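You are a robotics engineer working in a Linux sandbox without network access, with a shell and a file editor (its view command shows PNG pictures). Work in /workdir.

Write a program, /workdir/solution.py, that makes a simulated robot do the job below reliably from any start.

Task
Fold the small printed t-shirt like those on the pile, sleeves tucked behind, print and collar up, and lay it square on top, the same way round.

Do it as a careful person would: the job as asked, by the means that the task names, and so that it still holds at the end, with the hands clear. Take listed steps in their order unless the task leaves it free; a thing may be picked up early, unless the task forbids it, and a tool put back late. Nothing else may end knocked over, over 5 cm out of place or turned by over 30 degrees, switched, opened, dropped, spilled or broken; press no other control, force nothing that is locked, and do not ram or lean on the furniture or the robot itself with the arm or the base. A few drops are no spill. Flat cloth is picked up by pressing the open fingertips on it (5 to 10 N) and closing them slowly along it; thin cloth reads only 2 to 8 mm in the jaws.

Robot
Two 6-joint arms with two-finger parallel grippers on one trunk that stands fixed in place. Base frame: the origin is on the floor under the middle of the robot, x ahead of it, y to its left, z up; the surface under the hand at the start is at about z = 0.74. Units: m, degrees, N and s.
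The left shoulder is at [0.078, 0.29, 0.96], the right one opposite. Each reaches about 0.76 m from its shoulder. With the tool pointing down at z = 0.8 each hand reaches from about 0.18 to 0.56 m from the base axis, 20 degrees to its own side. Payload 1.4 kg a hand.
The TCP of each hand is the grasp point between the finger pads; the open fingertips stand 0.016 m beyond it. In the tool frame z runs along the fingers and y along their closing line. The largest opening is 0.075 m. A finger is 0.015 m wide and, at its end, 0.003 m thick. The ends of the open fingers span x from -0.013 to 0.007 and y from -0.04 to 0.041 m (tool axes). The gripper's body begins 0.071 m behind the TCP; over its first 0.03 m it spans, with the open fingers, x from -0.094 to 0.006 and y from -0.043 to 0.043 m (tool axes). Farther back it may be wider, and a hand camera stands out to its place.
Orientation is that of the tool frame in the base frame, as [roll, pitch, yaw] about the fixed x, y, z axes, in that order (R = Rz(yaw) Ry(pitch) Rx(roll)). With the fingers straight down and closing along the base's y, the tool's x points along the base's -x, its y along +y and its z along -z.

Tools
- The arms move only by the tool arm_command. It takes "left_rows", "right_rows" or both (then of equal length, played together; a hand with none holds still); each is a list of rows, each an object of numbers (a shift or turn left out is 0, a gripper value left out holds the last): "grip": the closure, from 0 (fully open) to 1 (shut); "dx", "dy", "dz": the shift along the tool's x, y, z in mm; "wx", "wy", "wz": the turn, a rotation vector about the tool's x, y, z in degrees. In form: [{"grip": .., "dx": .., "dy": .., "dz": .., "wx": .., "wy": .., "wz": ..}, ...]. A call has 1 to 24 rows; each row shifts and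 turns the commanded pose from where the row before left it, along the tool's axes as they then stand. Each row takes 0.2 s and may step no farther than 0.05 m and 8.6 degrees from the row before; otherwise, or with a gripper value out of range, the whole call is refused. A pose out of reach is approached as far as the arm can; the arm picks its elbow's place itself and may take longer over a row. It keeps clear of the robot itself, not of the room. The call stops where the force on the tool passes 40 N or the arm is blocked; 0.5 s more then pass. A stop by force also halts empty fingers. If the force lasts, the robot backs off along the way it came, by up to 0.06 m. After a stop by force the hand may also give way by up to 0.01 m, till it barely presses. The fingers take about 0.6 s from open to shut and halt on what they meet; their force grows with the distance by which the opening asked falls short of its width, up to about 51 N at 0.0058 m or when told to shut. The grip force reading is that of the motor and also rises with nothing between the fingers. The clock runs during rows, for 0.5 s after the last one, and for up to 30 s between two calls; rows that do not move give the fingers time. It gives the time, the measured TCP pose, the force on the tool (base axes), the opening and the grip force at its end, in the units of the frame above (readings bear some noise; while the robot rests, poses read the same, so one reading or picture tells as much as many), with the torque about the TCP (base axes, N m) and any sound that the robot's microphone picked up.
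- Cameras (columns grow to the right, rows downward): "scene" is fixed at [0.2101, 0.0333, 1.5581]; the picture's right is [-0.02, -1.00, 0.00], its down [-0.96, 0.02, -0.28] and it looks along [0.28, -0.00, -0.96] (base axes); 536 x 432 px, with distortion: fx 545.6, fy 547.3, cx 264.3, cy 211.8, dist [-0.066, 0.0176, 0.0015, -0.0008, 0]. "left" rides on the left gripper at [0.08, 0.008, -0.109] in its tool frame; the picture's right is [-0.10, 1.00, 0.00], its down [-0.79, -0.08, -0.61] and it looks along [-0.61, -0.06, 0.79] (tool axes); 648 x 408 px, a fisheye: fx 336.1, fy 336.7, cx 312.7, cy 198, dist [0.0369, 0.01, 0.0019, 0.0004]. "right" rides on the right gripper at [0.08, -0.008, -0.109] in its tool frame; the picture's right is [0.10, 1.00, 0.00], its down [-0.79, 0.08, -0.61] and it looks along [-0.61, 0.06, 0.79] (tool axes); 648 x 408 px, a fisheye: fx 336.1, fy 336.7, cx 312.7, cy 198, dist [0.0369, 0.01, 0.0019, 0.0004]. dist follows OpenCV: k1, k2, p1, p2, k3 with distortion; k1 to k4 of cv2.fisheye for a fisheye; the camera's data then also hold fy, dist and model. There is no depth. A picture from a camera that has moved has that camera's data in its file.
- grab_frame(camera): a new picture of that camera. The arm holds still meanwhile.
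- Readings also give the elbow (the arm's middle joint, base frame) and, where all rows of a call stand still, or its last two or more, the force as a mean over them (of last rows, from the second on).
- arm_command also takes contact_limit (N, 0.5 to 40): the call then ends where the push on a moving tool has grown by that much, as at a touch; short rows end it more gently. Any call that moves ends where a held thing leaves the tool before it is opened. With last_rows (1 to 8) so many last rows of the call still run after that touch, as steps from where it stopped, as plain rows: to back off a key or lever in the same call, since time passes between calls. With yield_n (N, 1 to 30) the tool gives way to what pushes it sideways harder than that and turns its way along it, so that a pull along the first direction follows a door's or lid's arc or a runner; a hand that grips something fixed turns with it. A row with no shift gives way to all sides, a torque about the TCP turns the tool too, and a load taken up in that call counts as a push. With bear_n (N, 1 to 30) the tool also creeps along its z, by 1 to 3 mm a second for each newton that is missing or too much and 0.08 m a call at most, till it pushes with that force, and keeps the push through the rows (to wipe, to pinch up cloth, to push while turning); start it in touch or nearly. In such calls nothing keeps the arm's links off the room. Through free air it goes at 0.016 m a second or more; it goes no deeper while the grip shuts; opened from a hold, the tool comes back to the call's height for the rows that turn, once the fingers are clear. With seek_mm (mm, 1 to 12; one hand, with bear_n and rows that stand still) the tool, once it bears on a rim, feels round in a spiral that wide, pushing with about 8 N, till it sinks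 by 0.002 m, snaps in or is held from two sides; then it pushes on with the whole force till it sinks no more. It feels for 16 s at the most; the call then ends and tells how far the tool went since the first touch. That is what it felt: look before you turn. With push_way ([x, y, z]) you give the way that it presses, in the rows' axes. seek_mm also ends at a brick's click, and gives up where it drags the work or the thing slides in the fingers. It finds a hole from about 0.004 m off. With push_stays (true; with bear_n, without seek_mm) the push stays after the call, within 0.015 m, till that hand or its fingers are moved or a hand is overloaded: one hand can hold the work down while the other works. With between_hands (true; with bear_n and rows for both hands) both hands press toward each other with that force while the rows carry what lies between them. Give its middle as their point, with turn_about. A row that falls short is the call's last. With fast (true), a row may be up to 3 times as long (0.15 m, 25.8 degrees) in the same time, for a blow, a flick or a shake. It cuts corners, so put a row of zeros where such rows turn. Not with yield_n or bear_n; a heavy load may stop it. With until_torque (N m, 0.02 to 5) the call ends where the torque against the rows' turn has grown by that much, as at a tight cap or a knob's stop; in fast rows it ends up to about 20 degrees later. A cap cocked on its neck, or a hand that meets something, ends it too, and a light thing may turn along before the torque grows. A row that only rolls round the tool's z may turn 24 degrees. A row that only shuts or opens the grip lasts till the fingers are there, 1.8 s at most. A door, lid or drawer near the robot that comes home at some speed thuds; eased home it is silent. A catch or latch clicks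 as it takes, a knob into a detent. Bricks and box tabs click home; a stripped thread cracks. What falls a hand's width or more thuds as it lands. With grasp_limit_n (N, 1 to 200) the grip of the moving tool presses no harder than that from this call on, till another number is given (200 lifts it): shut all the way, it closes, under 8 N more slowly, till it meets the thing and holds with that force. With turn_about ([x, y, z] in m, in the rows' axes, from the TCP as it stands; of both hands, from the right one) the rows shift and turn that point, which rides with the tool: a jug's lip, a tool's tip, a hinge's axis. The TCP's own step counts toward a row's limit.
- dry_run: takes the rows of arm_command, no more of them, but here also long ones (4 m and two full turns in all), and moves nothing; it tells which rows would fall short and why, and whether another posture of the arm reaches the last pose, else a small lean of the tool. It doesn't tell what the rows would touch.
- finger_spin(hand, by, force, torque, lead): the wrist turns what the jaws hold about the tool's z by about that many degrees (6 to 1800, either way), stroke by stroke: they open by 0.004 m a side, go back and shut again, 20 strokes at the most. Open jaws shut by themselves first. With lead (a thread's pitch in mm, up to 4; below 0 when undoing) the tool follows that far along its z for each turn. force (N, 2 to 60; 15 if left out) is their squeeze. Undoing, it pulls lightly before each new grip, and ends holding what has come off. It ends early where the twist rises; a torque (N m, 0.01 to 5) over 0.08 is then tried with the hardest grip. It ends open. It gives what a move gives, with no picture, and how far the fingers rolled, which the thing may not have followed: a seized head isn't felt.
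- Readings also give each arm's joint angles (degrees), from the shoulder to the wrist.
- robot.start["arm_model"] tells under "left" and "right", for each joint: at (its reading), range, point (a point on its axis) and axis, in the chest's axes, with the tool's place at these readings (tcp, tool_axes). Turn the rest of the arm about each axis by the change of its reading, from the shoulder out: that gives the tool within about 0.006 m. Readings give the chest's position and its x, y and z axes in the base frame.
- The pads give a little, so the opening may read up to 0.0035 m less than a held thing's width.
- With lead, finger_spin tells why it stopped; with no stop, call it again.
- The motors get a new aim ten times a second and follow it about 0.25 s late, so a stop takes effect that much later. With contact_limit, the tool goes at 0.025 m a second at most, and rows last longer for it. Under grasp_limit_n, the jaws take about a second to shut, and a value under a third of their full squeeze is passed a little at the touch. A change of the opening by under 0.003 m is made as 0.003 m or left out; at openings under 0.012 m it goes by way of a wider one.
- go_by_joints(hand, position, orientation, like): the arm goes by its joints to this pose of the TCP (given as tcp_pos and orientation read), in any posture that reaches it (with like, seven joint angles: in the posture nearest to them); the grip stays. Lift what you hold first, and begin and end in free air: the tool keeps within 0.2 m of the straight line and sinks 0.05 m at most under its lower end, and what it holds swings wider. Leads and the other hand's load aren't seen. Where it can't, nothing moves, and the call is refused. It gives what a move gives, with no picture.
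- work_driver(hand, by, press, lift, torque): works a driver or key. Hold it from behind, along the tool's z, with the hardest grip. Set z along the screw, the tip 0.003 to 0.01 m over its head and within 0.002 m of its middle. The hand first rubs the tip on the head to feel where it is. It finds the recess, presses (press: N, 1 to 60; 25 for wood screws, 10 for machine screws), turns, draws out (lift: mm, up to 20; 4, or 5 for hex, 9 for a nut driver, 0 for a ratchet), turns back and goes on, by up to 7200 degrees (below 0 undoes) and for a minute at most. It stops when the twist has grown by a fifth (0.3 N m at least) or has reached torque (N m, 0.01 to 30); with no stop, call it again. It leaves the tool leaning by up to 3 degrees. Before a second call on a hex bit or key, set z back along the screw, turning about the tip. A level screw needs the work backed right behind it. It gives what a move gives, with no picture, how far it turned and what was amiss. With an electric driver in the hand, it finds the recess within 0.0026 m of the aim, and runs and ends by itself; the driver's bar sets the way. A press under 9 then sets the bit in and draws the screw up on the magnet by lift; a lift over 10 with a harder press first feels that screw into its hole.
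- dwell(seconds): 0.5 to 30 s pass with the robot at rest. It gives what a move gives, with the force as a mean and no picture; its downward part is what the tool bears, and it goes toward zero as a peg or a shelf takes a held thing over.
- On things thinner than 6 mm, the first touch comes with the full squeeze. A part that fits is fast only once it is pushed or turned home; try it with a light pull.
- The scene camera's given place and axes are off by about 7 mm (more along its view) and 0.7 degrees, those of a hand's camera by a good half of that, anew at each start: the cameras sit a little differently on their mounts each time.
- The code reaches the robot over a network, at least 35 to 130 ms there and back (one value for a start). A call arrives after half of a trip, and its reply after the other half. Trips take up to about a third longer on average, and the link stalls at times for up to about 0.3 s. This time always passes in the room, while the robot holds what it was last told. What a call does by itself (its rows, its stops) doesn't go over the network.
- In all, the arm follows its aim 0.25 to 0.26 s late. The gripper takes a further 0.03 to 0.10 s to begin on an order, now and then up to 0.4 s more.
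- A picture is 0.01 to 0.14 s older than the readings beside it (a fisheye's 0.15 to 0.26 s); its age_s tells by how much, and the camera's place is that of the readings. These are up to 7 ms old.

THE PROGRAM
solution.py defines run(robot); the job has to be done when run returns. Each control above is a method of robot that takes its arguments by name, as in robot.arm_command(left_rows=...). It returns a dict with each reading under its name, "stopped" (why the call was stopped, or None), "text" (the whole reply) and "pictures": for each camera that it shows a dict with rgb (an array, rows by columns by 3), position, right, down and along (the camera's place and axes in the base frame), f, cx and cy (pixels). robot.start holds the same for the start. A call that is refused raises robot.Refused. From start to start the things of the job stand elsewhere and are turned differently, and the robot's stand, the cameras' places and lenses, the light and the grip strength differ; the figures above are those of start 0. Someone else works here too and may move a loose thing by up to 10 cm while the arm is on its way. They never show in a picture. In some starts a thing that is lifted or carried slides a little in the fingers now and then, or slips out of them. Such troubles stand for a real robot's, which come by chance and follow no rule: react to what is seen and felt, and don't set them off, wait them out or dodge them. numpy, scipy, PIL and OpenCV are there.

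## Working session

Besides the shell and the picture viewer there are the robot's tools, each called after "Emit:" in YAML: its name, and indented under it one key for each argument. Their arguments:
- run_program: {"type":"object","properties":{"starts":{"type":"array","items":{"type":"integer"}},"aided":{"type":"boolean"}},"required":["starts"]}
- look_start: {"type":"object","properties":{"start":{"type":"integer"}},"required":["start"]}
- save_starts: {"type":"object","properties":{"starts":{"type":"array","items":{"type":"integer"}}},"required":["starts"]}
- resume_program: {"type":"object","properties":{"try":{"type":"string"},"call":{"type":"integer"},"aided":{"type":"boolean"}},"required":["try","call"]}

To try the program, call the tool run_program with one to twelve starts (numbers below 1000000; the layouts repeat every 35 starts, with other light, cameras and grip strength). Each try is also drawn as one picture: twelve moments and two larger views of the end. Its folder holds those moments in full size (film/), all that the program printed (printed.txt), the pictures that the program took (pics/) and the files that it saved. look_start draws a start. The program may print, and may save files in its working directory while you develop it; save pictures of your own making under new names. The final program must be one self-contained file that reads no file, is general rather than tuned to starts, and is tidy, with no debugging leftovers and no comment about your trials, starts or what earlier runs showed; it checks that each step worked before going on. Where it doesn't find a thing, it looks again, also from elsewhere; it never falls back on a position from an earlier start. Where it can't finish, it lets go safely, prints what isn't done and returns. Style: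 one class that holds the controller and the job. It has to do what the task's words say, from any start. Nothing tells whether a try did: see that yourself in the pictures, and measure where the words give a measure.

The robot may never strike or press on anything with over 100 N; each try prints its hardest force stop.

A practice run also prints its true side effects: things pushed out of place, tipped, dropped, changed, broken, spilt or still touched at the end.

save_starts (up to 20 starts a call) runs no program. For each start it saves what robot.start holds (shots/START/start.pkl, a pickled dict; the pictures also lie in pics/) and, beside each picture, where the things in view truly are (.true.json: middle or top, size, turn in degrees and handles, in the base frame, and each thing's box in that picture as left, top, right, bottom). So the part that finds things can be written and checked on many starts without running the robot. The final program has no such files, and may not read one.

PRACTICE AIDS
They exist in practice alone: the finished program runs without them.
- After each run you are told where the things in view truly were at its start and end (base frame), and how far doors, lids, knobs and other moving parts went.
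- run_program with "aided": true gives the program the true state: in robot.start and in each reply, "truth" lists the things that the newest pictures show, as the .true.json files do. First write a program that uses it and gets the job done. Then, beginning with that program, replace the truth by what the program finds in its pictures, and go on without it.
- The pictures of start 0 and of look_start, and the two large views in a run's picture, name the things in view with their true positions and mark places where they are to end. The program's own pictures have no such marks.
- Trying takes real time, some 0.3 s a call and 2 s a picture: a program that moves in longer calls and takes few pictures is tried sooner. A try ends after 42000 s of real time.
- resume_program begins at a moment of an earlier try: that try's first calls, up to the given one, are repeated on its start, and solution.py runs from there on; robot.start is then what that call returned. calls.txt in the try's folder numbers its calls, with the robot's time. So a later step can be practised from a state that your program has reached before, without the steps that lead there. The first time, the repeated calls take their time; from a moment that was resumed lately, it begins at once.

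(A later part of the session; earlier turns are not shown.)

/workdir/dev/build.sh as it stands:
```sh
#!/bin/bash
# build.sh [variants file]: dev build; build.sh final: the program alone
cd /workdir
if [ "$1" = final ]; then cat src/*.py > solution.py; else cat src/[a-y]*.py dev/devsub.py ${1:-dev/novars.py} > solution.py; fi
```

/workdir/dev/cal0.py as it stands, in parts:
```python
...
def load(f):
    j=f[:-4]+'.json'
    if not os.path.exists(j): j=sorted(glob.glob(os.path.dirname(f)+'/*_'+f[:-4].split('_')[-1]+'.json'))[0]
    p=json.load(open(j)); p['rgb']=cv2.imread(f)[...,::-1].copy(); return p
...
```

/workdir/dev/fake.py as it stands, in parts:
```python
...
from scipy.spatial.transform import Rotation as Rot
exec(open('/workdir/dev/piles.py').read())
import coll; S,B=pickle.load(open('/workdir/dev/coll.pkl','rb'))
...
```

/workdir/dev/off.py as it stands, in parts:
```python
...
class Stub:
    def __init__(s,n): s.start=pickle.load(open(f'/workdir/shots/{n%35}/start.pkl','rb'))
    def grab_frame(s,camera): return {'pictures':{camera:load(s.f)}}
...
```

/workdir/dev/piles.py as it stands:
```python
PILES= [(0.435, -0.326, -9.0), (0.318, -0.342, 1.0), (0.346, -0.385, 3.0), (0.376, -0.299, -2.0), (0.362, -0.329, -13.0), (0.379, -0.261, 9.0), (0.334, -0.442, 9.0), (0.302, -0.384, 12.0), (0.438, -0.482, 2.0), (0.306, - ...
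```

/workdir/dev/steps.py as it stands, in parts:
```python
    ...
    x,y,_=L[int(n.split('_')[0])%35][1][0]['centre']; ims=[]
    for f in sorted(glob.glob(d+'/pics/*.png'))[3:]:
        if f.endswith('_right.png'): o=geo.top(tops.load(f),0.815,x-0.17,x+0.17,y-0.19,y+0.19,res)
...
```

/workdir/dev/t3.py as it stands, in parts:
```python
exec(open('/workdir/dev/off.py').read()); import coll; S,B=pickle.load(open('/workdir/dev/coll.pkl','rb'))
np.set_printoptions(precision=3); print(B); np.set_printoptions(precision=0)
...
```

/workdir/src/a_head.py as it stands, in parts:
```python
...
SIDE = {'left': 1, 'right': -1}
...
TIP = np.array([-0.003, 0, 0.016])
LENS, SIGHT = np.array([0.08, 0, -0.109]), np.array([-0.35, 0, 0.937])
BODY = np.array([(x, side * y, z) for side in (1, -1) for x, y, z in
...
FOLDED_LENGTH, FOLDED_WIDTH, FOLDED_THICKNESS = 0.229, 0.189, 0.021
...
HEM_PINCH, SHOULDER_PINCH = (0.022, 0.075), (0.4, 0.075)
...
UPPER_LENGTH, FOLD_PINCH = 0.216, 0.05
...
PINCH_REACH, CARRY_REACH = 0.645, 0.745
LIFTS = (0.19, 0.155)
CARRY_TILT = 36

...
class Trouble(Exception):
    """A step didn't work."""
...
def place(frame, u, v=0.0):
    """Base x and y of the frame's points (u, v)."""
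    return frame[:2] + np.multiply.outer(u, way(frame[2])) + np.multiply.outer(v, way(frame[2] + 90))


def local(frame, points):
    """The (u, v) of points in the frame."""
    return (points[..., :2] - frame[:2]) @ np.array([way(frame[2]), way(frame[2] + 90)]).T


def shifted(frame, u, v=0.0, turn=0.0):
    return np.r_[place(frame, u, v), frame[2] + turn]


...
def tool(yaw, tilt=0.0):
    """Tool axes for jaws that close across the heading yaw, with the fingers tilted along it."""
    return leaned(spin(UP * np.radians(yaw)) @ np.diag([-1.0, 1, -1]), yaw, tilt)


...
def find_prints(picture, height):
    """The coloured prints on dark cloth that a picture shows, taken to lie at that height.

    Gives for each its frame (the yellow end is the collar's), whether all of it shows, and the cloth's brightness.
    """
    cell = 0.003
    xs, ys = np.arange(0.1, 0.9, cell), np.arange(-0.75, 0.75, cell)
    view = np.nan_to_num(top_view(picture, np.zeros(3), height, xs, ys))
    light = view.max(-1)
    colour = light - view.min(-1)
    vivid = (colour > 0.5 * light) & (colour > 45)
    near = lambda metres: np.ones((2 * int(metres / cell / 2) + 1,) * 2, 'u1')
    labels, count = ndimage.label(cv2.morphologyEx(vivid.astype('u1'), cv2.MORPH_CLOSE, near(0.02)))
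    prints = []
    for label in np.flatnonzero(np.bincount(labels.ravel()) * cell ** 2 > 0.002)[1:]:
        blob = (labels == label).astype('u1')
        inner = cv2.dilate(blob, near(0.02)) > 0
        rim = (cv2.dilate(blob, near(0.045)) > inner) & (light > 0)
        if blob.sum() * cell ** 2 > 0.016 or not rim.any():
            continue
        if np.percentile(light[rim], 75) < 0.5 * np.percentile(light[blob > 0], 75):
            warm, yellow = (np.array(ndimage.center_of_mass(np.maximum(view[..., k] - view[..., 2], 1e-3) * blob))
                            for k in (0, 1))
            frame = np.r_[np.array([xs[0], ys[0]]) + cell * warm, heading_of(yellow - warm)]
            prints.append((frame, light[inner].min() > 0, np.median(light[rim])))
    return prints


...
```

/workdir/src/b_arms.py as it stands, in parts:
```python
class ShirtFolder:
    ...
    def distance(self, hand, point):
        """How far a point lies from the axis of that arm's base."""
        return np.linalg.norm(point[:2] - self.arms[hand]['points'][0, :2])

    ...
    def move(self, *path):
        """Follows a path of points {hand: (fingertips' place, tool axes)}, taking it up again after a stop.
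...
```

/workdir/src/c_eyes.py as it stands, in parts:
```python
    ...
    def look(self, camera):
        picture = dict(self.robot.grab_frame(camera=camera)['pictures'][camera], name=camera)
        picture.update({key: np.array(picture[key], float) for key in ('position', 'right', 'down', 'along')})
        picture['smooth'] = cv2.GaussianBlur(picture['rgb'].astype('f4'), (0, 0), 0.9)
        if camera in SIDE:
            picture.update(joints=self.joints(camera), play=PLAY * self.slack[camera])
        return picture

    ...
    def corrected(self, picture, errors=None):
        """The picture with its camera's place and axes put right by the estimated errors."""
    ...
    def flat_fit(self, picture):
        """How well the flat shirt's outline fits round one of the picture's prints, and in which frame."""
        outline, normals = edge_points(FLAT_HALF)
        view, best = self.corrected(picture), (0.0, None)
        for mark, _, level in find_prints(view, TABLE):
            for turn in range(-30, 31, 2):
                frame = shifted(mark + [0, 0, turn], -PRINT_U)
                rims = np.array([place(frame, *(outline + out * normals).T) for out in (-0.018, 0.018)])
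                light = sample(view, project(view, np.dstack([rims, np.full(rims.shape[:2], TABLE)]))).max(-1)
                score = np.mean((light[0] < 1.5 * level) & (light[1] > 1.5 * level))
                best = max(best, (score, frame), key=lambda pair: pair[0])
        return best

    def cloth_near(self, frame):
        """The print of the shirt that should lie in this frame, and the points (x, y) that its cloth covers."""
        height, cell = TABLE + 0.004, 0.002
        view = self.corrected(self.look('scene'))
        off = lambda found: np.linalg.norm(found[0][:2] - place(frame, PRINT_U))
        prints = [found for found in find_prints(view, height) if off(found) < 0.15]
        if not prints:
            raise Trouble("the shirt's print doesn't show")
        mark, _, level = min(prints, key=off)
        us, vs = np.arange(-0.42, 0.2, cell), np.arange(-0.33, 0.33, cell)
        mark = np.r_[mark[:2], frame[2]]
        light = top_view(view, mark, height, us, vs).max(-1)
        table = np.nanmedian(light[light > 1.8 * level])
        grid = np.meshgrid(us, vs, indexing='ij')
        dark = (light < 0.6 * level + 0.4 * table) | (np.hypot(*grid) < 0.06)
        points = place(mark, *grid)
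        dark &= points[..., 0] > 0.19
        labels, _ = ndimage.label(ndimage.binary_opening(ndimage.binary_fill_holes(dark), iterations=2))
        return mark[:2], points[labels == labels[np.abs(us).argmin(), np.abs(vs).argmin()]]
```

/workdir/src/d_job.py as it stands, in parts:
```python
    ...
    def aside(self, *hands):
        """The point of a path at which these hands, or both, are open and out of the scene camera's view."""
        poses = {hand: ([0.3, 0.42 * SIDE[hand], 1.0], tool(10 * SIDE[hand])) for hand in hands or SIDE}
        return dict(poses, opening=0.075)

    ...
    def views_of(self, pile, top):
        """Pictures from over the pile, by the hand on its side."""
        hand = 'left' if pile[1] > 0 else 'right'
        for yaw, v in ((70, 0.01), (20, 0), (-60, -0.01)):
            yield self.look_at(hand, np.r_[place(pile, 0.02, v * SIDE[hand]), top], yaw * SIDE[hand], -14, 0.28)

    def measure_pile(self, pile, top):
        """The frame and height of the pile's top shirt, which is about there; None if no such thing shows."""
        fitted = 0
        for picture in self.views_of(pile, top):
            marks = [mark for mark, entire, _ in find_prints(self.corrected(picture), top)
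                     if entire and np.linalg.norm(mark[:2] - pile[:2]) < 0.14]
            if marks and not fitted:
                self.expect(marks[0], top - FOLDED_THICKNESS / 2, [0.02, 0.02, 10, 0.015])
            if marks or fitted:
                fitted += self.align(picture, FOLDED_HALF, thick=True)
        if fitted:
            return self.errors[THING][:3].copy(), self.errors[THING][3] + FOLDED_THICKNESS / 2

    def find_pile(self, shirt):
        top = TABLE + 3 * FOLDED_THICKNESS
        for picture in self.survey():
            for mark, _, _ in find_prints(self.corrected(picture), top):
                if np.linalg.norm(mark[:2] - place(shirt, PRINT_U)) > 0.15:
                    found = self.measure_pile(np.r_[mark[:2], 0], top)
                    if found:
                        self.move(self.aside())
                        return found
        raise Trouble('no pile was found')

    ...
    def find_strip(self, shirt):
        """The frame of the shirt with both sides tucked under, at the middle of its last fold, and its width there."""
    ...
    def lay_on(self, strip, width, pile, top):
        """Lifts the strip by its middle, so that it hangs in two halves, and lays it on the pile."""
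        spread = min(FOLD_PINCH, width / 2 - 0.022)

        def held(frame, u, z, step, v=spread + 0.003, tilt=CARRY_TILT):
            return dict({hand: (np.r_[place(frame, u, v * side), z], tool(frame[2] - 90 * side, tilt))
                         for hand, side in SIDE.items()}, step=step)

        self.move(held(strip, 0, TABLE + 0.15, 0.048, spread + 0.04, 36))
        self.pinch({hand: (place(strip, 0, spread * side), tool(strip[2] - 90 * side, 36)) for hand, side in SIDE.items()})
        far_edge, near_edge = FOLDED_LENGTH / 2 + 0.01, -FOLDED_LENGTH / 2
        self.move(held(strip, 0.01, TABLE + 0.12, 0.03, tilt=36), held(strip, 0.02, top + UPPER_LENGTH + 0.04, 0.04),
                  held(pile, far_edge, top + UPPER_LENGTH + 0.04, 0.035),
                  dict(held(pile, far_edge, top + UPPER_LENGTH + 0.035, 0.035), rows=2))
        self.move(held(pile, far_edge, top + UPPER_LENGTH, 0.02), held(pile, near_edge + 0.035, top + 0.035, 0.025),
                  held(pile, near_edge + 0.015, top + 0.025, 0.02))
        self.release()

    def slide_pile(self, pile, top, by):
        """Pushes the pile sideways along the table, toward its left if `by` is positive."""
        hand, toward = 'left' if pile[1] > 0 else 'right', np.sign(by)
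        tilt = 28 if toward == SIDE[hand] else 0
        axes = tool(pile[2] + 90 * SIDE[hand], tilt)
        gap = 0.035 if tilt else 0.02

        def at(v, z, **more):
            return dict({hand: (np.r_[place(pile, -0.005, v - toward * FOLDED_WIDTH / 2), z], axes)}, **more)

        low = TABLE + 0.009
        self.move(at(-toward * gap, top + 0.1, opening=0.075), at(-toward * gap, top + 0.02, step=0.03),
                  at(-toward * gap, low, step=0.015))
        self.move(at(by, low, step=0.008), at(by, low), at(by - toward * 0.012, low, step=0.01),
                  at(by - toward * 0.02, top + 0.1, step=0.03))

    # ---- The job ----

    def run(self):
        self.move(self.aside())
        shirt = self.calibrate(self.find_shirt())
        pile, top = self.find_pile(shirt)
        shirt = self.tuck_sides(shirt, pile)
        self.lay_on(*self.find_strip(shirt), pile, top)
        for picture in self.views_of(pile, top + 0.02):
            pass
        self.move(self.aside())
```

```bash
cd /workdir; cat > dev/vw.py <<'E'
# recorded views of a try, with the program's classes
import sys,glob,json,pickle,numpy as np,cv2,re,os
sys.path.insert(0,'/workdir/dev')
exec(''.join(open(f).read() for f in sorted(glob.glob('/workdir/src/[a-y]*.py'))))
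exec(open('/workdir/dev/piles.py').read())
np.set_printoptions(precision=3,suppress=True,linewidth=220)
LUT=(255*(np.arange(256)/255)**0.5).astype('u1')
def tries(run,st='all'):
    for d in sorted(glob.glob(f'/workdir/runs/{int(run):03d}_*'),key=lambda d:int(d.split('start')[1].split('_')[0])):
        n=int(d.split('start')[1].split('_')[0])
        if st=='all' or str(n) in st.split(','): yield n,d
def views(d):
    V=[json.loads(l) for l in open(d+'/views.jsonl')]; fs=sorted(glob.glob(d+'/pics/*.png')); fs=[f for f in fs if not os.path.basename(f).startswith('000')]
    for v,f in zip(V,fs): assert f.endswith(v['name']+'.png'),(f,v['name']); v['file']=f
    return V[:len(fs)]
def pix(v,raw=False):
    p={k:(np.array(x) if isinstance(x,list) and k not in('truth',) else x) for k,x in (v['raw'] if raw else v).items()}
    p['rgb']=cv2.imread(v['file'])[...,::-1].copy(); p['smooth']=cv2.GaussianBlur(p['rgb'].astype('f4'),(0,0),0.9); return p
def show(t,text=''):
    o=np.ascontiguousarray(LUT[np.nan_to_num(t).clip(0,255).astype('u1')][...,::-1]); cv2.putText(o,text,(4,14),0,.45,(0,140,0),1); return o
def grid(ims,cols,f='/workdir/dev/sheet.png'):
    h=max(i.shape[0] for i in ims); w=max(i.shape[1] for i in ims); ims=[np.pad(i,((0,h-i.shape[0]),(0,w-i.shape[1]),(0,0))) for i in ims]
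    while len(ims)%cols: ims.append(ims[0]*0)
    cv2.imwrite(f,np.vstack([np.hstack(ims[i:i+cols]) for i in range(0,len(ims),cols)]))
class Stub:
    def __init__(s,n): s.start=pickle.load(open(f'/workdir/shots/{n%35}/start.pkl','rb'))
E
cat > dev/t4.py <<'E'
exec(open('/workdir/dev/vw.py').read()); ims=[]
for n,d in tries(15,'0,19,25,8'):
    V=[v for v in views(d) if v['tag']=='views_of'][-6:]
    for v in V:
        p=pix(v); r=find_prints(p,0.805); ims.append(show(cv2.resize(p['rgb'],None,fx=.5,fy=.5),'%d %s'%(n,[(m.round(2).tolist(),int(e)) for m,e,_ in r])))
grid(ims,6)
E
python3 dev/t4.py; grep -v look_at runs/015_start8/log.txt | cut -c1-170 | tail -32
```

```text
   align True [0.2107, -0.0893, 3.738, 0.7423]
   align True [0.21, -0.0899, 3.791, 0.7423]
   align True [0.2103, -0.0888, 3.6187, 0.7423]
   align True [0.2105, -0.0897, 3.602, 0.7423]
   align True [0.2103, -0.0897, 3.6577, 0.7423]
calibrate  t=26.1 r=72 n10 | 0.292 0.420 0.999 e(-8 0 -1) Fz-1 o75.0 | 0.292 -0.420 1.002 e(-8 0 2) Fz-1 o75.0
   align True [0.2091, -0.0895, 3.7167, 0.7425]
   align True [0.2099, -0.0883, 3.9456, 0.7424]
   align True [0.2096, -0.0884, 3.9069, 0.7424]
   align True [0.2099, -0.0897, 3.9512, 0.7424]
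   align True [0.2105, -0.0904, 3.9579, 0.7424]
   align True [0.2107, -0.0906, 3.9589, 0.7425]
   align True [0.2107, -0.0905, 3.9466, 0.7425]
calibrate  t=47.9 r=133 n7 | 0.292 0.421 1.000 e(-8 1 0) Fz0 o75.0 | 0.292 -0.415 1.001 e(-8 5 1) Fz-1 o75.0
>> calibrate [0.2107, -0.0905, 3.9466]
>> measure_pile None
   align True [0.4354, -0.4832, 3.1057, 0.795]
   align True [0.4353, -0.4847, 3.0856, 0.795]
   align True [0.4381, -0.4847, 2.9772, 0.7933]
>> measure_pile [0.4381, -0.4847, 2.9772] 0.8038
find_pile  t=75.6 r=207 n12 | 0.291 0.421 1.001 e(-9 1 1) Fz-1 o75.0 | 0.294 -0.415 1.001 e(-6 5 1) Fz1 o75.0
>> find_pile [0.4381, -0.4847, 2.9772] 0.8038
slide_pile t=80.3 r=216 n20 | 0.292 0.421 1.001 e(-8 1 1) Fz-1 o75.0 | 0.444 -0.600 0.752 e(5 -1 1) Fz0 o75.0
slide_pile t=85.9 r=253 n24 | 0.292 0.421 1.002 e(-8 1 2) Fz-1 o75.0 | 0.432 -0.497 0.902 e(-2 2 -2) Fz-0 o75.0
   align True [0.4327, -0.3756, 3.9036, 0.7924]
>> measure_pile [0.4327, -0.3756, 3.9036] 0.8029
slide_pile t=99.6 r=282 n24 | 0.293 0.421 1.002 e(-7 1 2) Fz0 o75.0 | 0.420 -0.249 0.876 e(1 -3 125) Fz0 o75.0
slide_pile t=101.6 r=286 n7 | 0.293 0.421 1.002 e(-7 1 2) Fz0 o75.0 | 0.423 -0.247 0.752 e(5 0 1) Fz0 o75.0
slide_pile t=107.2 r=336 n24 | 0.293 0.421 1.002 e(-7 1 2) Fz-2 o75.0 | 0.431 -0.379 0.803 e(4 -9 -100) Fz-0 o75.0
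slide_pile t=108.6 r=340 n4 | 0.293 0.421 1.002 e(-7 1 2) Fz-1 o75.0 | 0.426 -0.373 0.903 e(-1 -3 0) Fz-1 o75.0
>> measure_pile None
JOB        t=120.6 r=372 n12 | 0.293 0.421 1.003 e(-7 1 3) Fz-2 o75.0 | 0.294 -0.415 1.000 e(-6 5 0) Fz2 o75.0
```

View /workdir/dev/sheet.png

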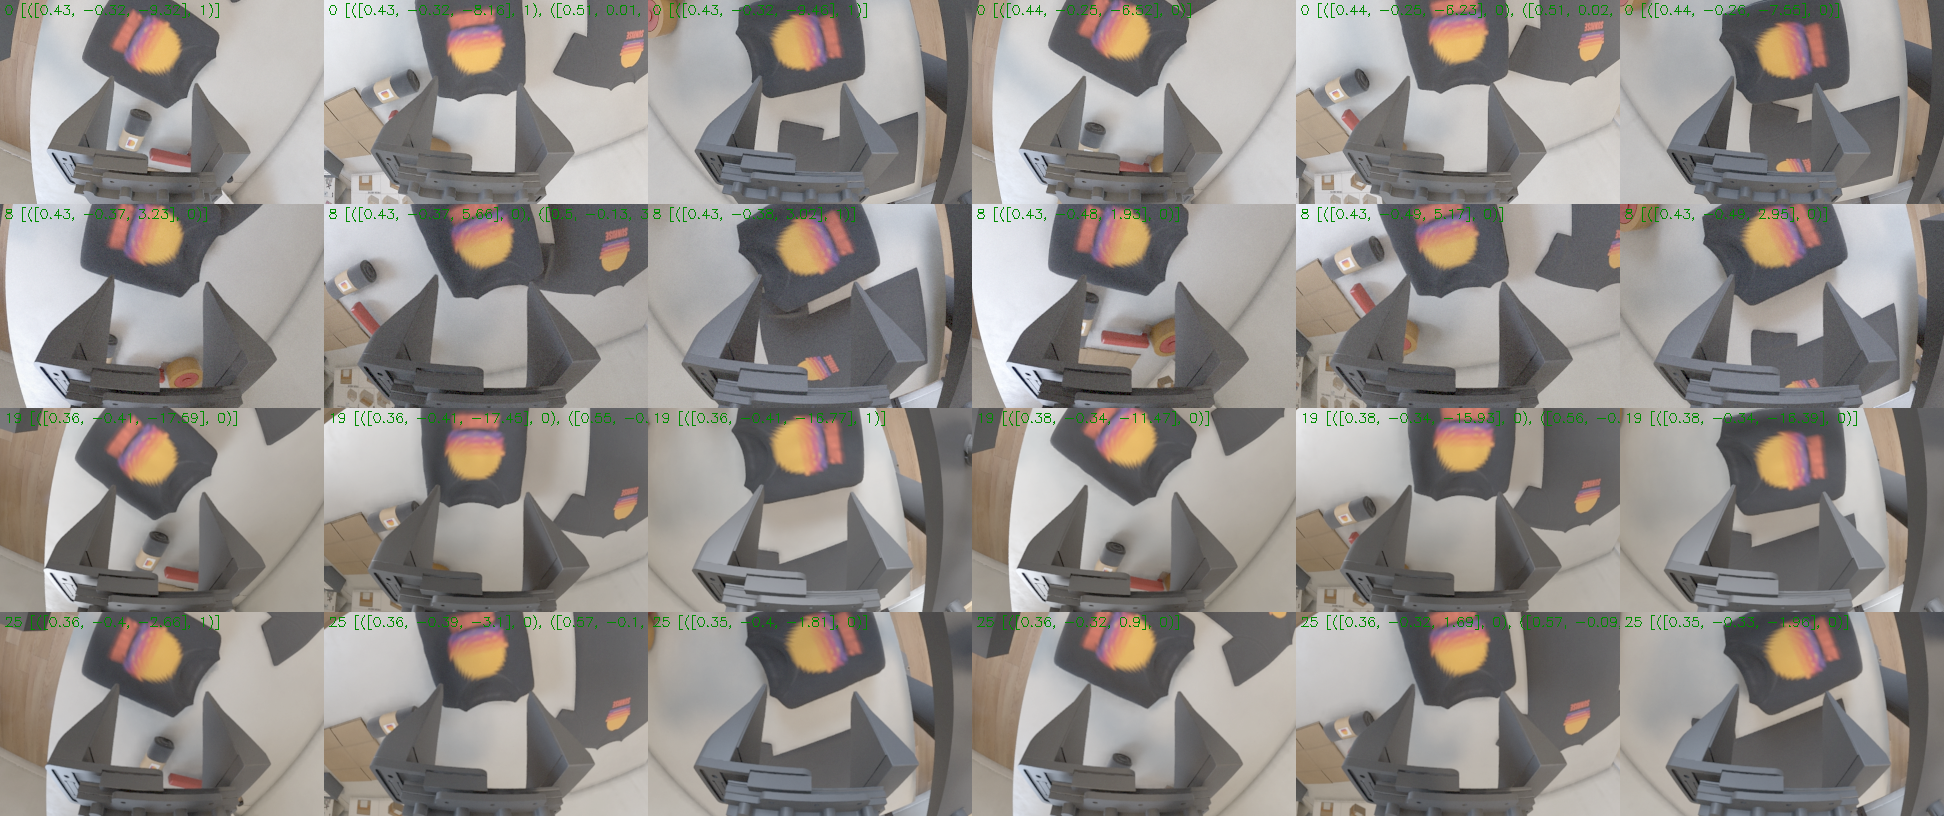

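```bash
cd /workdir; python3 - <<'E'
p='src/a_head.py'; s=open(p).read()
s=s.replace("np.array([-0.35, 0, 0.937])","np.array([-0.47, 0, 0.883])")
s=s.replace("Gives for each its frame (the yellow end is the collar's), whether all of it shows, and the cloth's brightness.","Gives for each its frame (the yellow end is the collar's) and the cloth's brightness.")
s=s.replace('''        inner = cv2.dilate(blob, near(0.02)) > 0
        rim = (cv2.dilate(blob, near(0.045)) > inner) & (light > 0)
''','''        rim = (cv2.dilate(blob, near(0.045)) > cv2.dilate(blob, near(0.02))) & (light > 0)
''').replace("prints.append((frame, light[inner].min() > 0, np.median(light[rim])))","prints.append((frame, np.median(light[rim])))")
open(p,'w').write(s)
p='src/c_eyes.py'; s=open(p).read()
s=s.replace("for mark, _, level in","for mark, level in").replace("mark, _, level = min","mark, level = min")
open(p,'w').write(s)
p='src/d_job.py'; s=open(p).read()
s=s.replace('''            marks = [mark for mark, entire, _ in find_prints(self.corrected(picture), top)
                     if entire and np.linalg.norm(mark[:2] - pile[:2]) < 0.14]''','''            marks = [mark for mark, _ in find_prints(self.corrected(picture), top)
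                     if np.linalg.norm(mark[:2] - pile[:2]) < 0.14]''').replace("for mark, _, _ in","for mark, _ in")
s=s.replace("np.r_[place(pile, 0.02, v * SIDE[hand]), top], yaw * SIDE[hand], -14, 0.28)","np.r_[place(pile, 0, v * SIDE[hand]), top], yaw * SIDE[hand], -20, 0.28)")
s=s.replace('''        tilt = 28 if toward == SIDE[hand] else 0
        axes = tool(pile[2] + 90 * SIDE[hand], tilt)
        gap = 0.035 if tilt else 0.02
''','''        tilt, gap = (-12, 0.04) if toward == SIDE[hand] else (0, 0.02)
        axes = tool(pile[2] - 90 * toward, tilt)
''')
s=s.replace('''    # ---- The job ----
''','''    def within_reach(self, pile, top):
        """Slides the pile toward the middle if the hand of the other side can't carry as far as its far edge."""
        hand = 'right' if pile[1] > 0 else 'left'
        for _ in range(2):
            by = 0.0
            while self.distance(hand, place(pile, FOLDED_LENGTH / 2 + 0.01, (FOLD_PINCH + by) * SIDE[hand])) > CARRY_REACH:
                by += 0.005
                if by > 0.25:
                    raise Trouble('the pile is out of reach')
            if by < 0.012:
                break
            self.slide_pile(pile, top, by * SIDE[hand])
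            pile, top = self.measure_pile(shifted(pile, 0, by * SIDE[hand]), top)
            self.move(self.aside())
        return pile, top

    # ---- The job ----
''')
s=s.replace('''        self.lay_on(*self.find_strip(shirt), pile, top)
        for picture in self.views_of(pile, top + 0.02):
            pass
''','''        home = pile
        pile, top = self.within_reach(pile, top)
        self.lay_on(*self.find_strip(shirt), pile, top)
        if np.linalg.norm(pile[:2] - home[:2]) > 0.03:
            self.slide_pile(pile, top + 0.03, local(pile, home)[1] * 0.9)
            pile = shifted(pile, 0, local(pile, home)[1] * 0.9)
        for picture in self.views_of(pile, top + 0.02):
            pass
''')
s=s.replace("spread + 0.04, 36))","spread + 0.04, 38))").replace("tool(strip[2] - 90 * side, 36))","tool(strip[2] - 90 * side, 38))").replace("tilt=36)","tilt=38)")
open(p,'w').write(s)
p='dev/devsub.py'; s=open(p).read()
s=s.replace("    npic=0\n","""    def move(s,*path):
        super().move(*path)
        if sys._getframe(1).f_code.co_name=='lay_on' and len(path)==4: s.look('scene')
    npic=0
""")
open(p,'w').write(s)
E
sed -i 's/^CARRY_TILT = 36/CARRY_TILT = 38/' src/a_head.py
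cat > dev/fake_more.py <<'E'
slide=D.slide_pile
def slide2(s,pile,top,by): slide(s,pile,top,by); st['pile']=m.shifted(pile,0,by); W.append('slide%.0f'%(1000*by))
D.slide_pile=slide2
E
cat > dev/v2.py <<'E'
def V(vh,vs,f,t=38): return dict(HEM_PINCH=(0.022,vh),SHOULDER_PINCH=(0.4,vs),FOLD_PINCH=f,CARRY_TILT=t)
VARS={27:V(.075,.075,.05),13:V(.075,.075,.05),4:V(.07,.07,.04),17:V(.07,.07,.04),3:V(.062,.068,.036),12:V(.062,.068,.036),
      31:V(.07,.07,.055),30:V(.07,.07,.055,60),16:V(.07,.07,.04,60),5:V(.07,.07,.04,60),1:V(.07,.07,.055,60),14:V(.07,.07,.045)}
E
dev/build.sh dev/v2.py; OMP_NUM_THREADS=1 TURN=30 python3 dev/fake.py 27 13 4 17 3 12 31 30 16 5 1 14 8 33 19 22
```

```text
27 cpu 4 sim 122.7 move@98 turn38; move@103 turn36
13 cpu 4 sim 133.3 pull22; move@108 turn35; move@113 turn33
4 cpu 4 sim 141.1 slide15; move@116 arm11,turn49; move@121 turn47
17 cpu 5 sim 128.2 pull21; move@103 arm11,turn47; move@108 turn45
3 cpu 5 sim 133.1 pull37; move@108 arm3,turn40; move@113 turn38
12 cpu 5 sim 123.9 move@98 arm4,turn38; move@103 turn36; move@108 turn33
31 cpu 5 sim 133.5 pull33; move@109 turn44; move@114 turn42
30 cpu 4 sim 123.7 move@98 turn43; move@103 turn43; move@107 turn46
16 cpu 6 sim 165.2 pull46; slide35; move@127 turn32; slide-31
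5 cpu 5 sim 117.6 
1 cpu 5 sim 122.3 move@97 turn35; move@102 body5,turn40; move@106 turn39
14 cpu 7 sim 174.7 pull74; slide155; move@132 turn45; move@138 turn42; slide-140
8 cpu 6 sim 164.0 slide175; move@120 turn46; move@126 turn43; slide-158
33 cpu 5 sim 159.8 slide95; move@118 turn45; move@124 turn42; slide-86
19 cpu 6 sim 169.7 pull29; slide145; move@130 turn52; move@135 turn50; slide-131
22 cpu 6 sim 170.2 pull79; slide85; move@130 turn50; move@135 turn47; slide-76
```

Emit:
run_program:
  starts: [27,13,4,17,3,12,31,30,16,5,1,14]
  aided: true

```text
start 27: the program ran to its end; ended at 146 s after 76 calls; force stops 0; side effects: none; picture: runs/016_start27/film.png
truly, at the start (base frame, m): small printed t-shirt middle [0.441, 0.072, 0.742], its own corners (two of the hem, then the upper outer ends) [[0.217, 0.249, 0.742], [0.202, -0.084, 0.742], [0.544, -0.186, 0.743], [0.567, 0.319, 0.743]], the middle of its top edge [0.644, 0.063, 0.742], 100% lying open; folded printed t-shirt middle [0.366, -0.329, 0.792], turned -88.0 degrees; folded printed t-shirt middle [0.372, -0.334, 0.771], turned -87.0 degrees; folded printed t-shirt middle [0.377, -0.329, 0.75], turned -89.0 degrees
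truly, at the end (base frame, m): small printed t-shirt middle [0.361, -0.319, 0.817], its own corners (two of the hem, then the upper outer ends) [[0.455, -0.242, 0.806], [0.431, -0.424, 0.812], [0.395, -0.306, 0.825], [0.423, -0.294, 0.809]], the middle of its top edge [0.468, -0.319, 0.804], 29% lying open; folded printed t-shirt middle [0.366, -0.33, 0.792], turned -87.0 degrees; folded printed t-shirt middle [0.372, -0.334, 0.771], turned -87.0 degrees; folded printed t-shirt middle [0.377, -0.329, 0.75], turned -89.0 degrees; banded t-shirt roll middle [0.422, -0.548, 0.76], turned -89.0 degrees; brown carton left bottom flap middle [0.43, -0.73, 0.748], turned to 0.0 degrees (shut 90.0, open 0.0)
truly, parts that move: brown carton left bottom flap turns from 90 (shut) to 0 (open) degrees: 0 at the start, 0 to 0 on the way, 0 at the end; brown carton front bottom flap turns from 90 (shut) to 0 (open) degrees: 0 at the start, 0 to 0 on the way, 0 at the end; brown carton left wall turns from 90 (shut) to 0 (open) degrees: 2 at the start, 2 to 2 on the way, 2 at the end

start 13: the program ran to its end; ended at 87 s after 51 calls; force stops 0; side effects: none; picture: runs/016_start13/film.png
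truly, at the start (base frame, m): small printed t-shirt middle [0.478, 0.087, 0.742], its own corners (two of the hem, then the upper outer ends) [[0.239, 0.243, 0.742], [0.254, -0.09, 0.742], [0.604, -0.16, 0.743], [0.581, 0.344, 0.743]], the middle of its top edge [0.681, 0.096, 0.742], 100% lying open; folded printed t-shirt middle [0.378, -0.337, 0.792], turned -80.0 degrees; folded printed t-shirt middle [0.384, -0.338, 0.771], turned -78.0 degrees; folded printed t-shirt middle [0.389, -0.331, 0.75], turned -81.0 degrees
truly, at the end (base frame, m): small printed t-shirt middle [0.456, -0.033, 0.745], its own corners (two of the hem, then the upper outer ends) [[0.285, 0.162, 0.753], [0.223, -0.012, 0.742], [0.545, -0.045, 0.741], [0.635, 0.13, 0.744]], the middle of its top edge [0.632, -0.128, 0.742], 76% lying open; folded printed t-shirt middle [0.378, -0.337, 0.792], turned -80.0 degrees; folded printed t-shirt middle [0.384, -0.338, 0.771], turned -78.0 degrees; folded printed t-shirt middle [0.389, -0.331, 0.75], turned -81.0 degrees; banded t-shirt roll middle [0.472, -0.548, 0.76], turned -89.0 degrees; brown carton left bottom flap middle [0.48, -0.73, 0.748], turned to 0.0 degrees (shut 90.0, open 0.0)
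truly, parts that move: brown carton left bottom flap turns from 90 (shut) to 0 (open) degrees: 0 at the start, 0 to 0 on the way, 0 at the end
, -side)
  File "solution.py", line 814, in wrapped
    r=f(s,*a,**k); note('>>',name,*(r if isinstance(r,tuple) else [r])); return r
  File "solution.py", line 575, in find_tucked
    raise Trouble("the shirt's open side doesn't lie flat")
<run_path>.Trouble: the shirt's open side doesn't lie flat

start 4: the program ran to its end; ended at 146 s after 74 calls; force stops 0; side effects: none; picture: runs/016_start4/film.png
truly, at the start (base frame, m): small printed t-shirt middle [0.432, 0.071, 0.742], its own corners (two of the hem, then the upper outer ends) [[0.212, 0.253, 0.742], [0.19, -0.08, 0.742], [0.529, -0.189, 0.743], [0.564, 0.315, 0.743]], the middle of its top edge [0.634, 0.057, 0.742], 100% lying open; folded printed t-shirt middle [0.362, -0.329, 0.792], turned -103.0 degrees; folded printed t-shirt middle [0.363, -0.343, 0.771], turned -102.0 degrees; folded printed t-shirt middle [0.37, -0.336, 0.75], turned -104.0 degrees
truly, at the end (base frame, m): small printed t-shirt middle [0.348, -0.328, 0.82], its own corners (two of the hem, then the upper outer ends) [[0.437, -0.377, 0.815], [0.419, -0.419, 0.809], [0.351, -0.353, 0.824], [0.402, -0.32, 0.819]], the middle of its top edge [0.446, -0.351, 0.817], 23% lying open; folded printed t-shirt middle [0.362, -0.329, 0.792], turned -102.0 degrees; folded printed t-shirt middle [0.363, -0.343, 0.771], turned -102.0 degrees; folded printed t-shirt middle [0.37, -0.336, 0.75], turned -104.0 degrees; banded t-shirt roll middle [0.422, -0.548, 0.76], turned -89.0 degrees; brown carton left bottom flap middle [0.43, -0.73, 0.748], turned to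 0.0 degrees (shut 90.0, open 0.0)
truly, parts that move: brown carton left bottom flap turns from 90 (shut) to 0 (open) degrees: 0 at the start, 0 to 0 on the way, 0 at the end; brown carton front bottom flap turns from 90 (shut) to 0 (open) degrees: 0 at the start, 0 to 0 on the way, 0 at the end

start 17: the program ran to its end; ended at 150 s after 76 calls; force stops 0; side effects: none; picture: runs/016_start17/film.png
truly, at the start (base frame, m): small printed t-shirt middle [0.477, 0.105, 0.742], its own corners (two of the hem, then the upper outer ends) [[0.253, 0.281, 0.742], [0.239, -0.051, 0.742], [0.579, -0.152, 0.743], [0.603, 0.352, 0.743]], the middle of its top edge [0.68, 0.096, 0.742], 100% lying open; folded printed t-shirt middle [0.415, -0.333, 0.792], turned -85.0 degrees; folded printed t-shirt middle [0.421, -0.336, 0.771], turned -84.0 degrees; folded printed t-shirt middle [0.426, -0.331, 0.75], turned -87.0 degrees
truly, at the end (base frame, m): small printed t-shirt middle [0.399, -0.326, 0.818], its own corners (two of the hem, then the upper outer ends) [[0.501, -0.272, 0.807], [0.482, -0.368, 0.834], [0.423, -0.36, 0.838], [0.449, -0.33, 0.813]], the middle of its top edge [0.497, -0.31, 0.813], 25% lying open; folded printed t-shirt middle [0.415, -0.333, 0.792], turned -85.0 degrees; folded printed t-shirt middle [0.421, -0.336, 0.771], turned -84.0 degrees; folded printed t-shirt middle [0.426, -0.331, 0.75], turned -87.0 degrees; banded t-shirt roll middle [0.472, -0.548, 0.76], turned -89.0 degrees
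truly, parts that move: brown carton left bottom flap turns from 90 (shut) to 0 (open) degrees: 0 at the start, 0 to 0 on the way, 0 at the end; brown carton front bottom flap turns from 90 (shut) to 0 (open) degrees: 0 at the start, 0 to 0 on the way, 0 at the end; brown carton left wall turns from 90 (shut) to 0 (open) degrees: 2 at the start, 2 to 2 on the way, 2 at the end

start 3: the program ran to its end; ended at 153 s after 79 calls; force stops 0; side effects: none; picture: runs/016_start3/film.png
truly, at the start (base frame, m): small printed t-shirt middle [0.493, 0.084, 0.742], its own corners (two of the hem, then the upper outer ends) [[0.253, 0.238, 0.742], [0.271, -0.094, 0.742], [0.621, -0.161, 0.743], [0.594, 0.342, 0.743]], the middle of its top edge [0.696, 0.095, 0.742], 100% lying open; folded printed t-shirt middle [0.376, -0.299, 0.792], turned -92.0 degrees; folded printed t-shirt middle [0.379, -0.307, 0.771], turned -91.0 degrees; folded printed t-shirt middle [0.385, -0.303, 0.75], turned -94.0 degrees
truly, at the end (base frame, m): small printed t-shirt middle [0.371, -0.303, 0.815], its own corners (two of the hem, then the upper outer ends) [[0.458, -0.281, 0.804], [0.442, -0.351, 0.804], [0.418, -0.406, 0.785], [0.428, -0.341, 0.816]], the middle of its top edge [0.475, -0.293, 0.806], 29% lying open; folded printed t-shirt middle [0.374, -0.3, 0.792], turned -91.0 degrees; folded printed t-shirt middle [0.378, -0.307, 0.771], turned -90.0 degrees; folded printed t-shirt middle [0.383, -0.303, 0.75], turned -93.0 degrees; banded t-shirt roll middle [0.472, -0.548, 0.76], turned -89.0 degrees
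truly, parts that move: brown carton left bottom flap turns from 90 (shut) to 0 (open) degrees: 0 at the start, 0 to 0 on the way, 0 at the end

start 12: the program ran to its end; ended at 68 s after 45 calls; force stops 0; side effects: kids tee is still touched; picture: runs/016_start12/film.png
truly, at the start (base frame, m): small printed t-shirt middle [0.424, 0.01, 0.742], its own corners (two of the hem, then the upper outer ends) [[0.201, 0.187, 0.742], [0.185, -0.145, 0.742], [0.526, -0.248, 0.743], [0.551, 0.256, 0.743]], the middle of its top edge [0.627, 0.0, 0.742], 100% lying open; folded printed t-shirt middle [0.345, -0.372, 0.792], turned -77.0 degrees; folded printed t-shirt middle [0.352, -0.374, 0.771], turned -76.0 degrees; folded printed t-shirt middle [0.356, -0.366, 0.75], turned -79.0 degrees
truly, at the end (base frame, m): small printed t-shirt middle [0.424, 0.01, 0.742], its own corners (two of the hem, then the upper outer ends) [[0.201, 0.187, 0.742], [0.185, -0.145, 0.742], [0.527, -0.248, 0.742], [0.551, 0.256, 0.742]], the middle of its top edge [0.627, 0.0, 0.742], 100% lying open; folded printed t-shirt middle [0.345, -0.372, 0.792], turned -77.0 degrees; folded printed t-shirt middle [0.352, -0.374, 0.771], turned -76.0 degrees; folded printed t-shirt middle [0.356, -0.366, 0.75], turned -79.0 degrees; banded t-shirt roll middle [0.422, -0.598, 0.76], turned -89.0 degrees
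^^^^^^^^^^^^^^^^^^^^^^^^
              above(0, press=force, rows=3))
              ^^^^^^^^^^^^^^^^^^^^^^^^^^^^^^
  File "solution.py", line 795, in move
    super().move(*path)
    ~~~~~~~~~~~~^^^^^^^
  File "solution.py", line 375, in move
    raise Trouble(stop)
<run_path>.Trouble: out of reach

start 31: the program ran to its end; ended at 155 s after 79 calls; force stops 0; side effects: none; picture: runs/016_start31/film.png
truly, at the start (base frame, m): small printed t-shirt middle [0.488, 0.083, 0.742], its own corners (two of the hem, then the upper outer ends) [[0.245, 0.231, 0.742], [0.27, -0.101, 0.742], [0.621, -0.16, 0.743], [0.583, 0.343, 0.743]], the middle of its top edge [0.69, 0.098, 0.742], 100% lying open; folded printed t-shirt middle [0.398, -0.325, 0.792], turned -91.0 degrees; folded printed t-shirt middle [0.402, -0.332, 0.771], turned -90.0 degrees; folded printed t-shirt middle [0.407, -0.328, 0.75], turned -93.0 degrees
truly, at the end (base frame, m): small printed t-shirt middle [0.402, -0.321, 0.817], its own corners (two of the hem, then the upper outer ends) [[0.485, -0.265, 0.807], [0.447, -0.392, 0.804], [0.484, -0.368, 0.807], [0.464, -0.335, 0.809]], the middle of its top edge [0.507, -0.29, 0.805], 29% lying open; folded printed t-shirt middle [0.395, -0.327, 0.792], turned -90.0 degrees; folded printed t-shirt middle [0.401, -0.333, 0.771], turned -89.0 degrees; folded printed t-shirt middle [0.404, -0.329, 0.75], turned -91.0 degrees; banded t-shirt roll middle [0.472, -0.548, 0.76], turned -89.0 degrees
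truly, parts that move: brown carton left bottom flap turns from 90 (shut) to 0 (open) degrees: 0 at the start, 0 to 0 on the way, 0 at the end; brown carton front bottom flap turns from 90 (shut) to 0 (open) degrees: 0 at the start, 0 to 0 on the way, 0 at the end; brown carton left wall turns from 90 (shut) to 0 (open) degrees: 2 at the start, 2 to 2 on the way, 2 at the end

start 30: the program ran to its end; ended at 148 s after 74 calls; force stops 0; side effects: none; picture: runs/016_start30/film.png
truly, at the start (base frame, m): small printed t-shirt middle [0.438, 0.022, 0.742], its own corners (two of the hem, then the upper outer ends) [[0.231, 0.218, 0.742], [0.186, -0.112, 0.742], [0.518, -0.243, 0.743], [0.586, 0.257, 0.743]], the middle of its top edge [0.639, -0.005, 0.742], 100% lying open; folded printed t-shirt middle [0.374, -0.389, 0.792], turned -79.0 degrees; folded printed t-shirt middle [0.38, -0.39, 0.771], turned -78.0 degrees; folded printed t-shirt middle [0.384, -0.382, 0.75], turned -81.0 degrees
truly, at the end (base frame, m): small printed t-shirt middle [0.357, -0.391, 0.82], its own corners (two of the hem, then the upper outer ends) [[0.44, -0.359, 0.808], [0.438, -0.45, 0.812], [0.403, -0.4, 0.825], [0.407, -0.356, 0.814]], the middle of its top edge [0.464, -0.371, 0.807], 25% lying open; folded printed t-shirt middle [0.374, -0.389, 0.792], turned -79.0 degrees; folded printed t-shirt middle [0.38, -0.39, 0.771], turned -78.0 degrees; folded printed t-shirt middle [0.384, -0.382, 0.75], turned -81.0 degrees; banded t-shirt roll middle [0.422, -0.598, 0.76], turned -89.0 degrees
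truly, parts that move: brown carton left bottom flap turns from 90 (shut) to 0 (open) degrees: 0 at the start, 0 to 0 on the way, 0 at the end; brown carton front bottom flap turns from 90 (shut) to 0 (open) degrees: 0 at the start, 0 to 0 on the way, 0 at the end; brown carton left wall turns from 90 (shut) to 0 (open) degrees: 2 at the start, 2 to 2 on the way, 2 at the end

start 16: the program ran to its end; ended at 196 s after 94 calls; force stops 0; side effects: none; picture: runs/016_start16/film.png
truly, at the start (base frame, m): small printed t-shirt middle [0.503, 0.041, 0.742], its own corners (two of the hem, then the upper outer ends) [[0.263, 0.196, 0.742], [0.28, -0.137, 0.742], [0.63, -0.205, 0.743], [0.605, 0.299, 0.743]], the middle of its top edge [0.706, 0.052, 0.742], 100% lying open; folded printed t-shirt middle [0.351, -0.365, 0.792], turned -99.0 degrees; folded printed t-shirt middle [0.353, -0.378, 0.771], turned -98.0 degrees; folded printed t-shirt middle [0.359, -0.374, 0.75], turned -101.0 degrees
truly, at the end (base frame, m): small printed t-shirt middle [0.343, -0.349, 0.822], its own corners (two of the hem, then the upper outer ends) [[0.408, -0.337, 0.804], [0.415, -0.408, 0.808], [0.363, -0.377, 0.827], [0.399, -0.343, 0.835]], the middle of its top edge [0.441, -0.376, 0.804], 22% lying open; folded printed t-shirt middle [0.355, -0.356, 0.792], turned -100.0 degrees; folded printed t-shirt middle [0.357, -0.368, 0.771], turned -98.0 degrees; folded printed t-shirt middle [0.361, -0.37, 0.75], turned -100.0 degrees; banded t-shirt roll middle [0.422, -0.598, 0.76], turned -89.0 degrees
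truly, parts that move: brown carton left bottom flap turns from 90 (shut) to 0 (open) degrees: 0 at the start, 0 to 0 on the way, 0 at the end; brown carton front bottom flap turns from 90 (shut) to 0 (open) degrees: 0 at the start, 0 to 0 on the way, 0 at the end; brown carton left wall turns from 90 (shut) to 0 (open) degrees: 2 at the start, 2 to 2 on the way, 2 at the end; brown carton left top flap turns from 90 (shut) to 0 (open) degrees: 0 at the start, 0 to 0 on the way, 0 at the end; brown carton front top flap turns from 90 (shut) to 0 (open) degrees: 0 at the start, 0 to 0 on the way, 0 at the end

start 5: the program ran to its end; ended at 139 s after 71 calls; force stops 0; side effects: none; picture: runs/016_start5/film.png
truly, at the start (base frame, m): small printed t-shirt middle [0.455, 0.147, 0.742], its own corners (two of the hem, then the upper outer ends) [[0.23, 0.322, 0.742], [0.217, -0.011, 0.742], [0.56, -0.11, 0.743], [0.579, 0.395, 0.743]], the middle of its top edge [0.658, 0.139, 0.742], 100% lying open; folded printed t-shirt middle [0.379, -0.261, 0.792], turned -81.0 degrees; folded printed t-shirt middle [0.386, -0.262, 0.771], turned -80.0 degrees; folded printed t-shirt middle [0.39, -0.255, 0.75], turned -83.0 degrees
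truly, at the end (base frame, m): small printed t-shirt middle [0.364, -0.264, 0.819], its own corners (two of the hem, then the upper outer ends) [[0.434, -0.233, 0.81], [0.461, -0.315, 0.811], [0.375, -0.261, 0.816], [0.427, -0.245, 0.812]], the middle of its top edge [0.469, -0.247, 0.804], 25% lying open; folded printed t-shirt middle [0.376, -0.271, 0.792], turned -83.0 degrees; folded printed t-shirt middle [0.384, -0.264, 0.771], turned -80.0 degrees; folded printed t-shirt middle [0.388, -0.256, 0.75], turned -82.0 degrees; banded t-shirt roll middle [0.472, -0.498, 0.76], turned -89.0 degrees; brown carton left bottom flap middle [0.48, -0.68, 0.748], turned to 0.0 degrees (shut 90.0, open 0.0); brown carton front bottom flap middle [0.476, -0.71, 0.742], turned to 0.0 degrees (shut 90.0, open 0.0)
truly, parts that move: brown carton left bottom flap turns from 90 (shut) to 0 (open) degrees: 0 at the start, 0 to 0 on the way, 0 at the end; brown carton front bottom flap turns from 90 (shut) to 0 (open) degrees: 0 at the start, 0 to 0 on the way, 0 at the end

start 1: the program ran to its end; ended at 142 s after 76 calls; force stops 0; side effects: none; picture: runs/016_start1/film.png
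truly, at the start (base frame, m): small printed t-shirt middle [0.448, 0.034, 0.742], its own corners (two of the hem, then the upper outer ends) [[0.245, 0.235, 0.742], [0.193, -0.094, 0.742], [0.522, -0.233, 0.743], [0.6, 0.265, 0.743]], the middle of its top edge [0.648, 0.002, 0.742], 100% lying open; folded printed t-shirt middle [0.318, -0.342, 0.792], turned -89.0 degrees; folded printed t-shirt middle [0.324, -0.348, 0.771], turned -88.0 degrees; folded printed t-shirt middle [0.327, -0.344, 0.75], turned -91.0 degrees
truly, at the end (base frame, m): small printed t-shirt middle [0.302, -0.345, 0.819], its own corners (two of the hem, then the upper outer ends) [[0.423, -0.32, 0.813], [0.396, -0.433, 0.807], [0.326, -0.384, 0.829], [0.352, -0.334, 0.824]], the middle of its top edge [0.395, -0.356, 0.814], 25% lying open; folded printed t-shirt middle [0.317, -0.343, 0.792], turned -89.0 degrees; folded printed t-shirt middle [0.324, -0.348, 0.771], turned -88.0 degrees; folded printed t-shirt middle [0.327, -0.344, 0.75], turned -91.0 degrees; banded t-shirt roll middle [0.422, -0.598, 0.76], turned -89.0 degrees
truly, parts that move: brown carton left bottom flap turns from 90 (shut) to 0 (open) degrees: 0 at the start, 0 to 0 on the way, 0 at the end

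start 14: the program ran to its end; ended at 210 s after 95 calls; force stops 0; side effects: none; picture: runs/016_start14/film.png
truly, at the start (base frame, m): small printed t-shirt middle [0.53, -0.073, 0.742], its own corners (two of the hem, then the upper outer ends) [[0.309, 0.107, 0.742], [0.289, -0.226, 0.742], [0.63, -0.332, 0.743], [0.659, 0.172, 0.743]], the middle of its top edge [0.733, -0.085, 0.742], 100% lying open; folded printed t-shirt middle [0.423, -0.48, 0.792], turned -86.0 degrees; folded printed t-shirt middle [0.43, -0.483, 0.771], turned -85.0 degrees; folded printed t-shirt middle [0.435, -0.478, 0.75], turned -87.0 degrees
truly, at the end (base frame, m): small printed t-shirt middle [0.415, -0.463, 0.817], its own corners (two of the hem, then the upper outer ends) [[0.506, -0.407, 0.808], [0.495, -0.502, 0.817], [0.482, -0.483, 0.813], [0.441, -0.437, 0.826]], the middle of its top edge [0.523, -0.466, 0.804], 27% lying open; folded printed t-shirt middle [0.423, -0.463, 0.792], turned -87.0 degrees; folded printed t-shirt middle [0.429, -0.464, 0.771], turned -86.0 degrees; folded printed t-shirt middle [0.432, -0.466, 0.75], turned -85.0 degrees; banded t-shirt roll middle [0.472, -0.698, 0.76], turned -89.0 degrees
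truly, parts that move: brown carton left bottom flap turns from 90 (shut) to 0 (open) degrees: 0 at the start, 0 to 0 on the way, 0 at the end; brown carton left wall turns from 90 (shut) to 0 (open) degrees: 2 at the start, 2 to 2 on the way, 2 at the end; brown carton front bottom flap turns from 90 (shut) to 0 (open) degrees: 0 at the start, 0 to 0 on the way, 0 at the end; brown carton left top flap turns from 90 (shut) to 0 (open) degrees: 0 at the start, 0 to 0 on the way, 0 at the end; brown carton front top flap turns from 90 (shut) to 0 (open) degrees: 0 at the start, 0 to 0 on the way, 0 at the end
```

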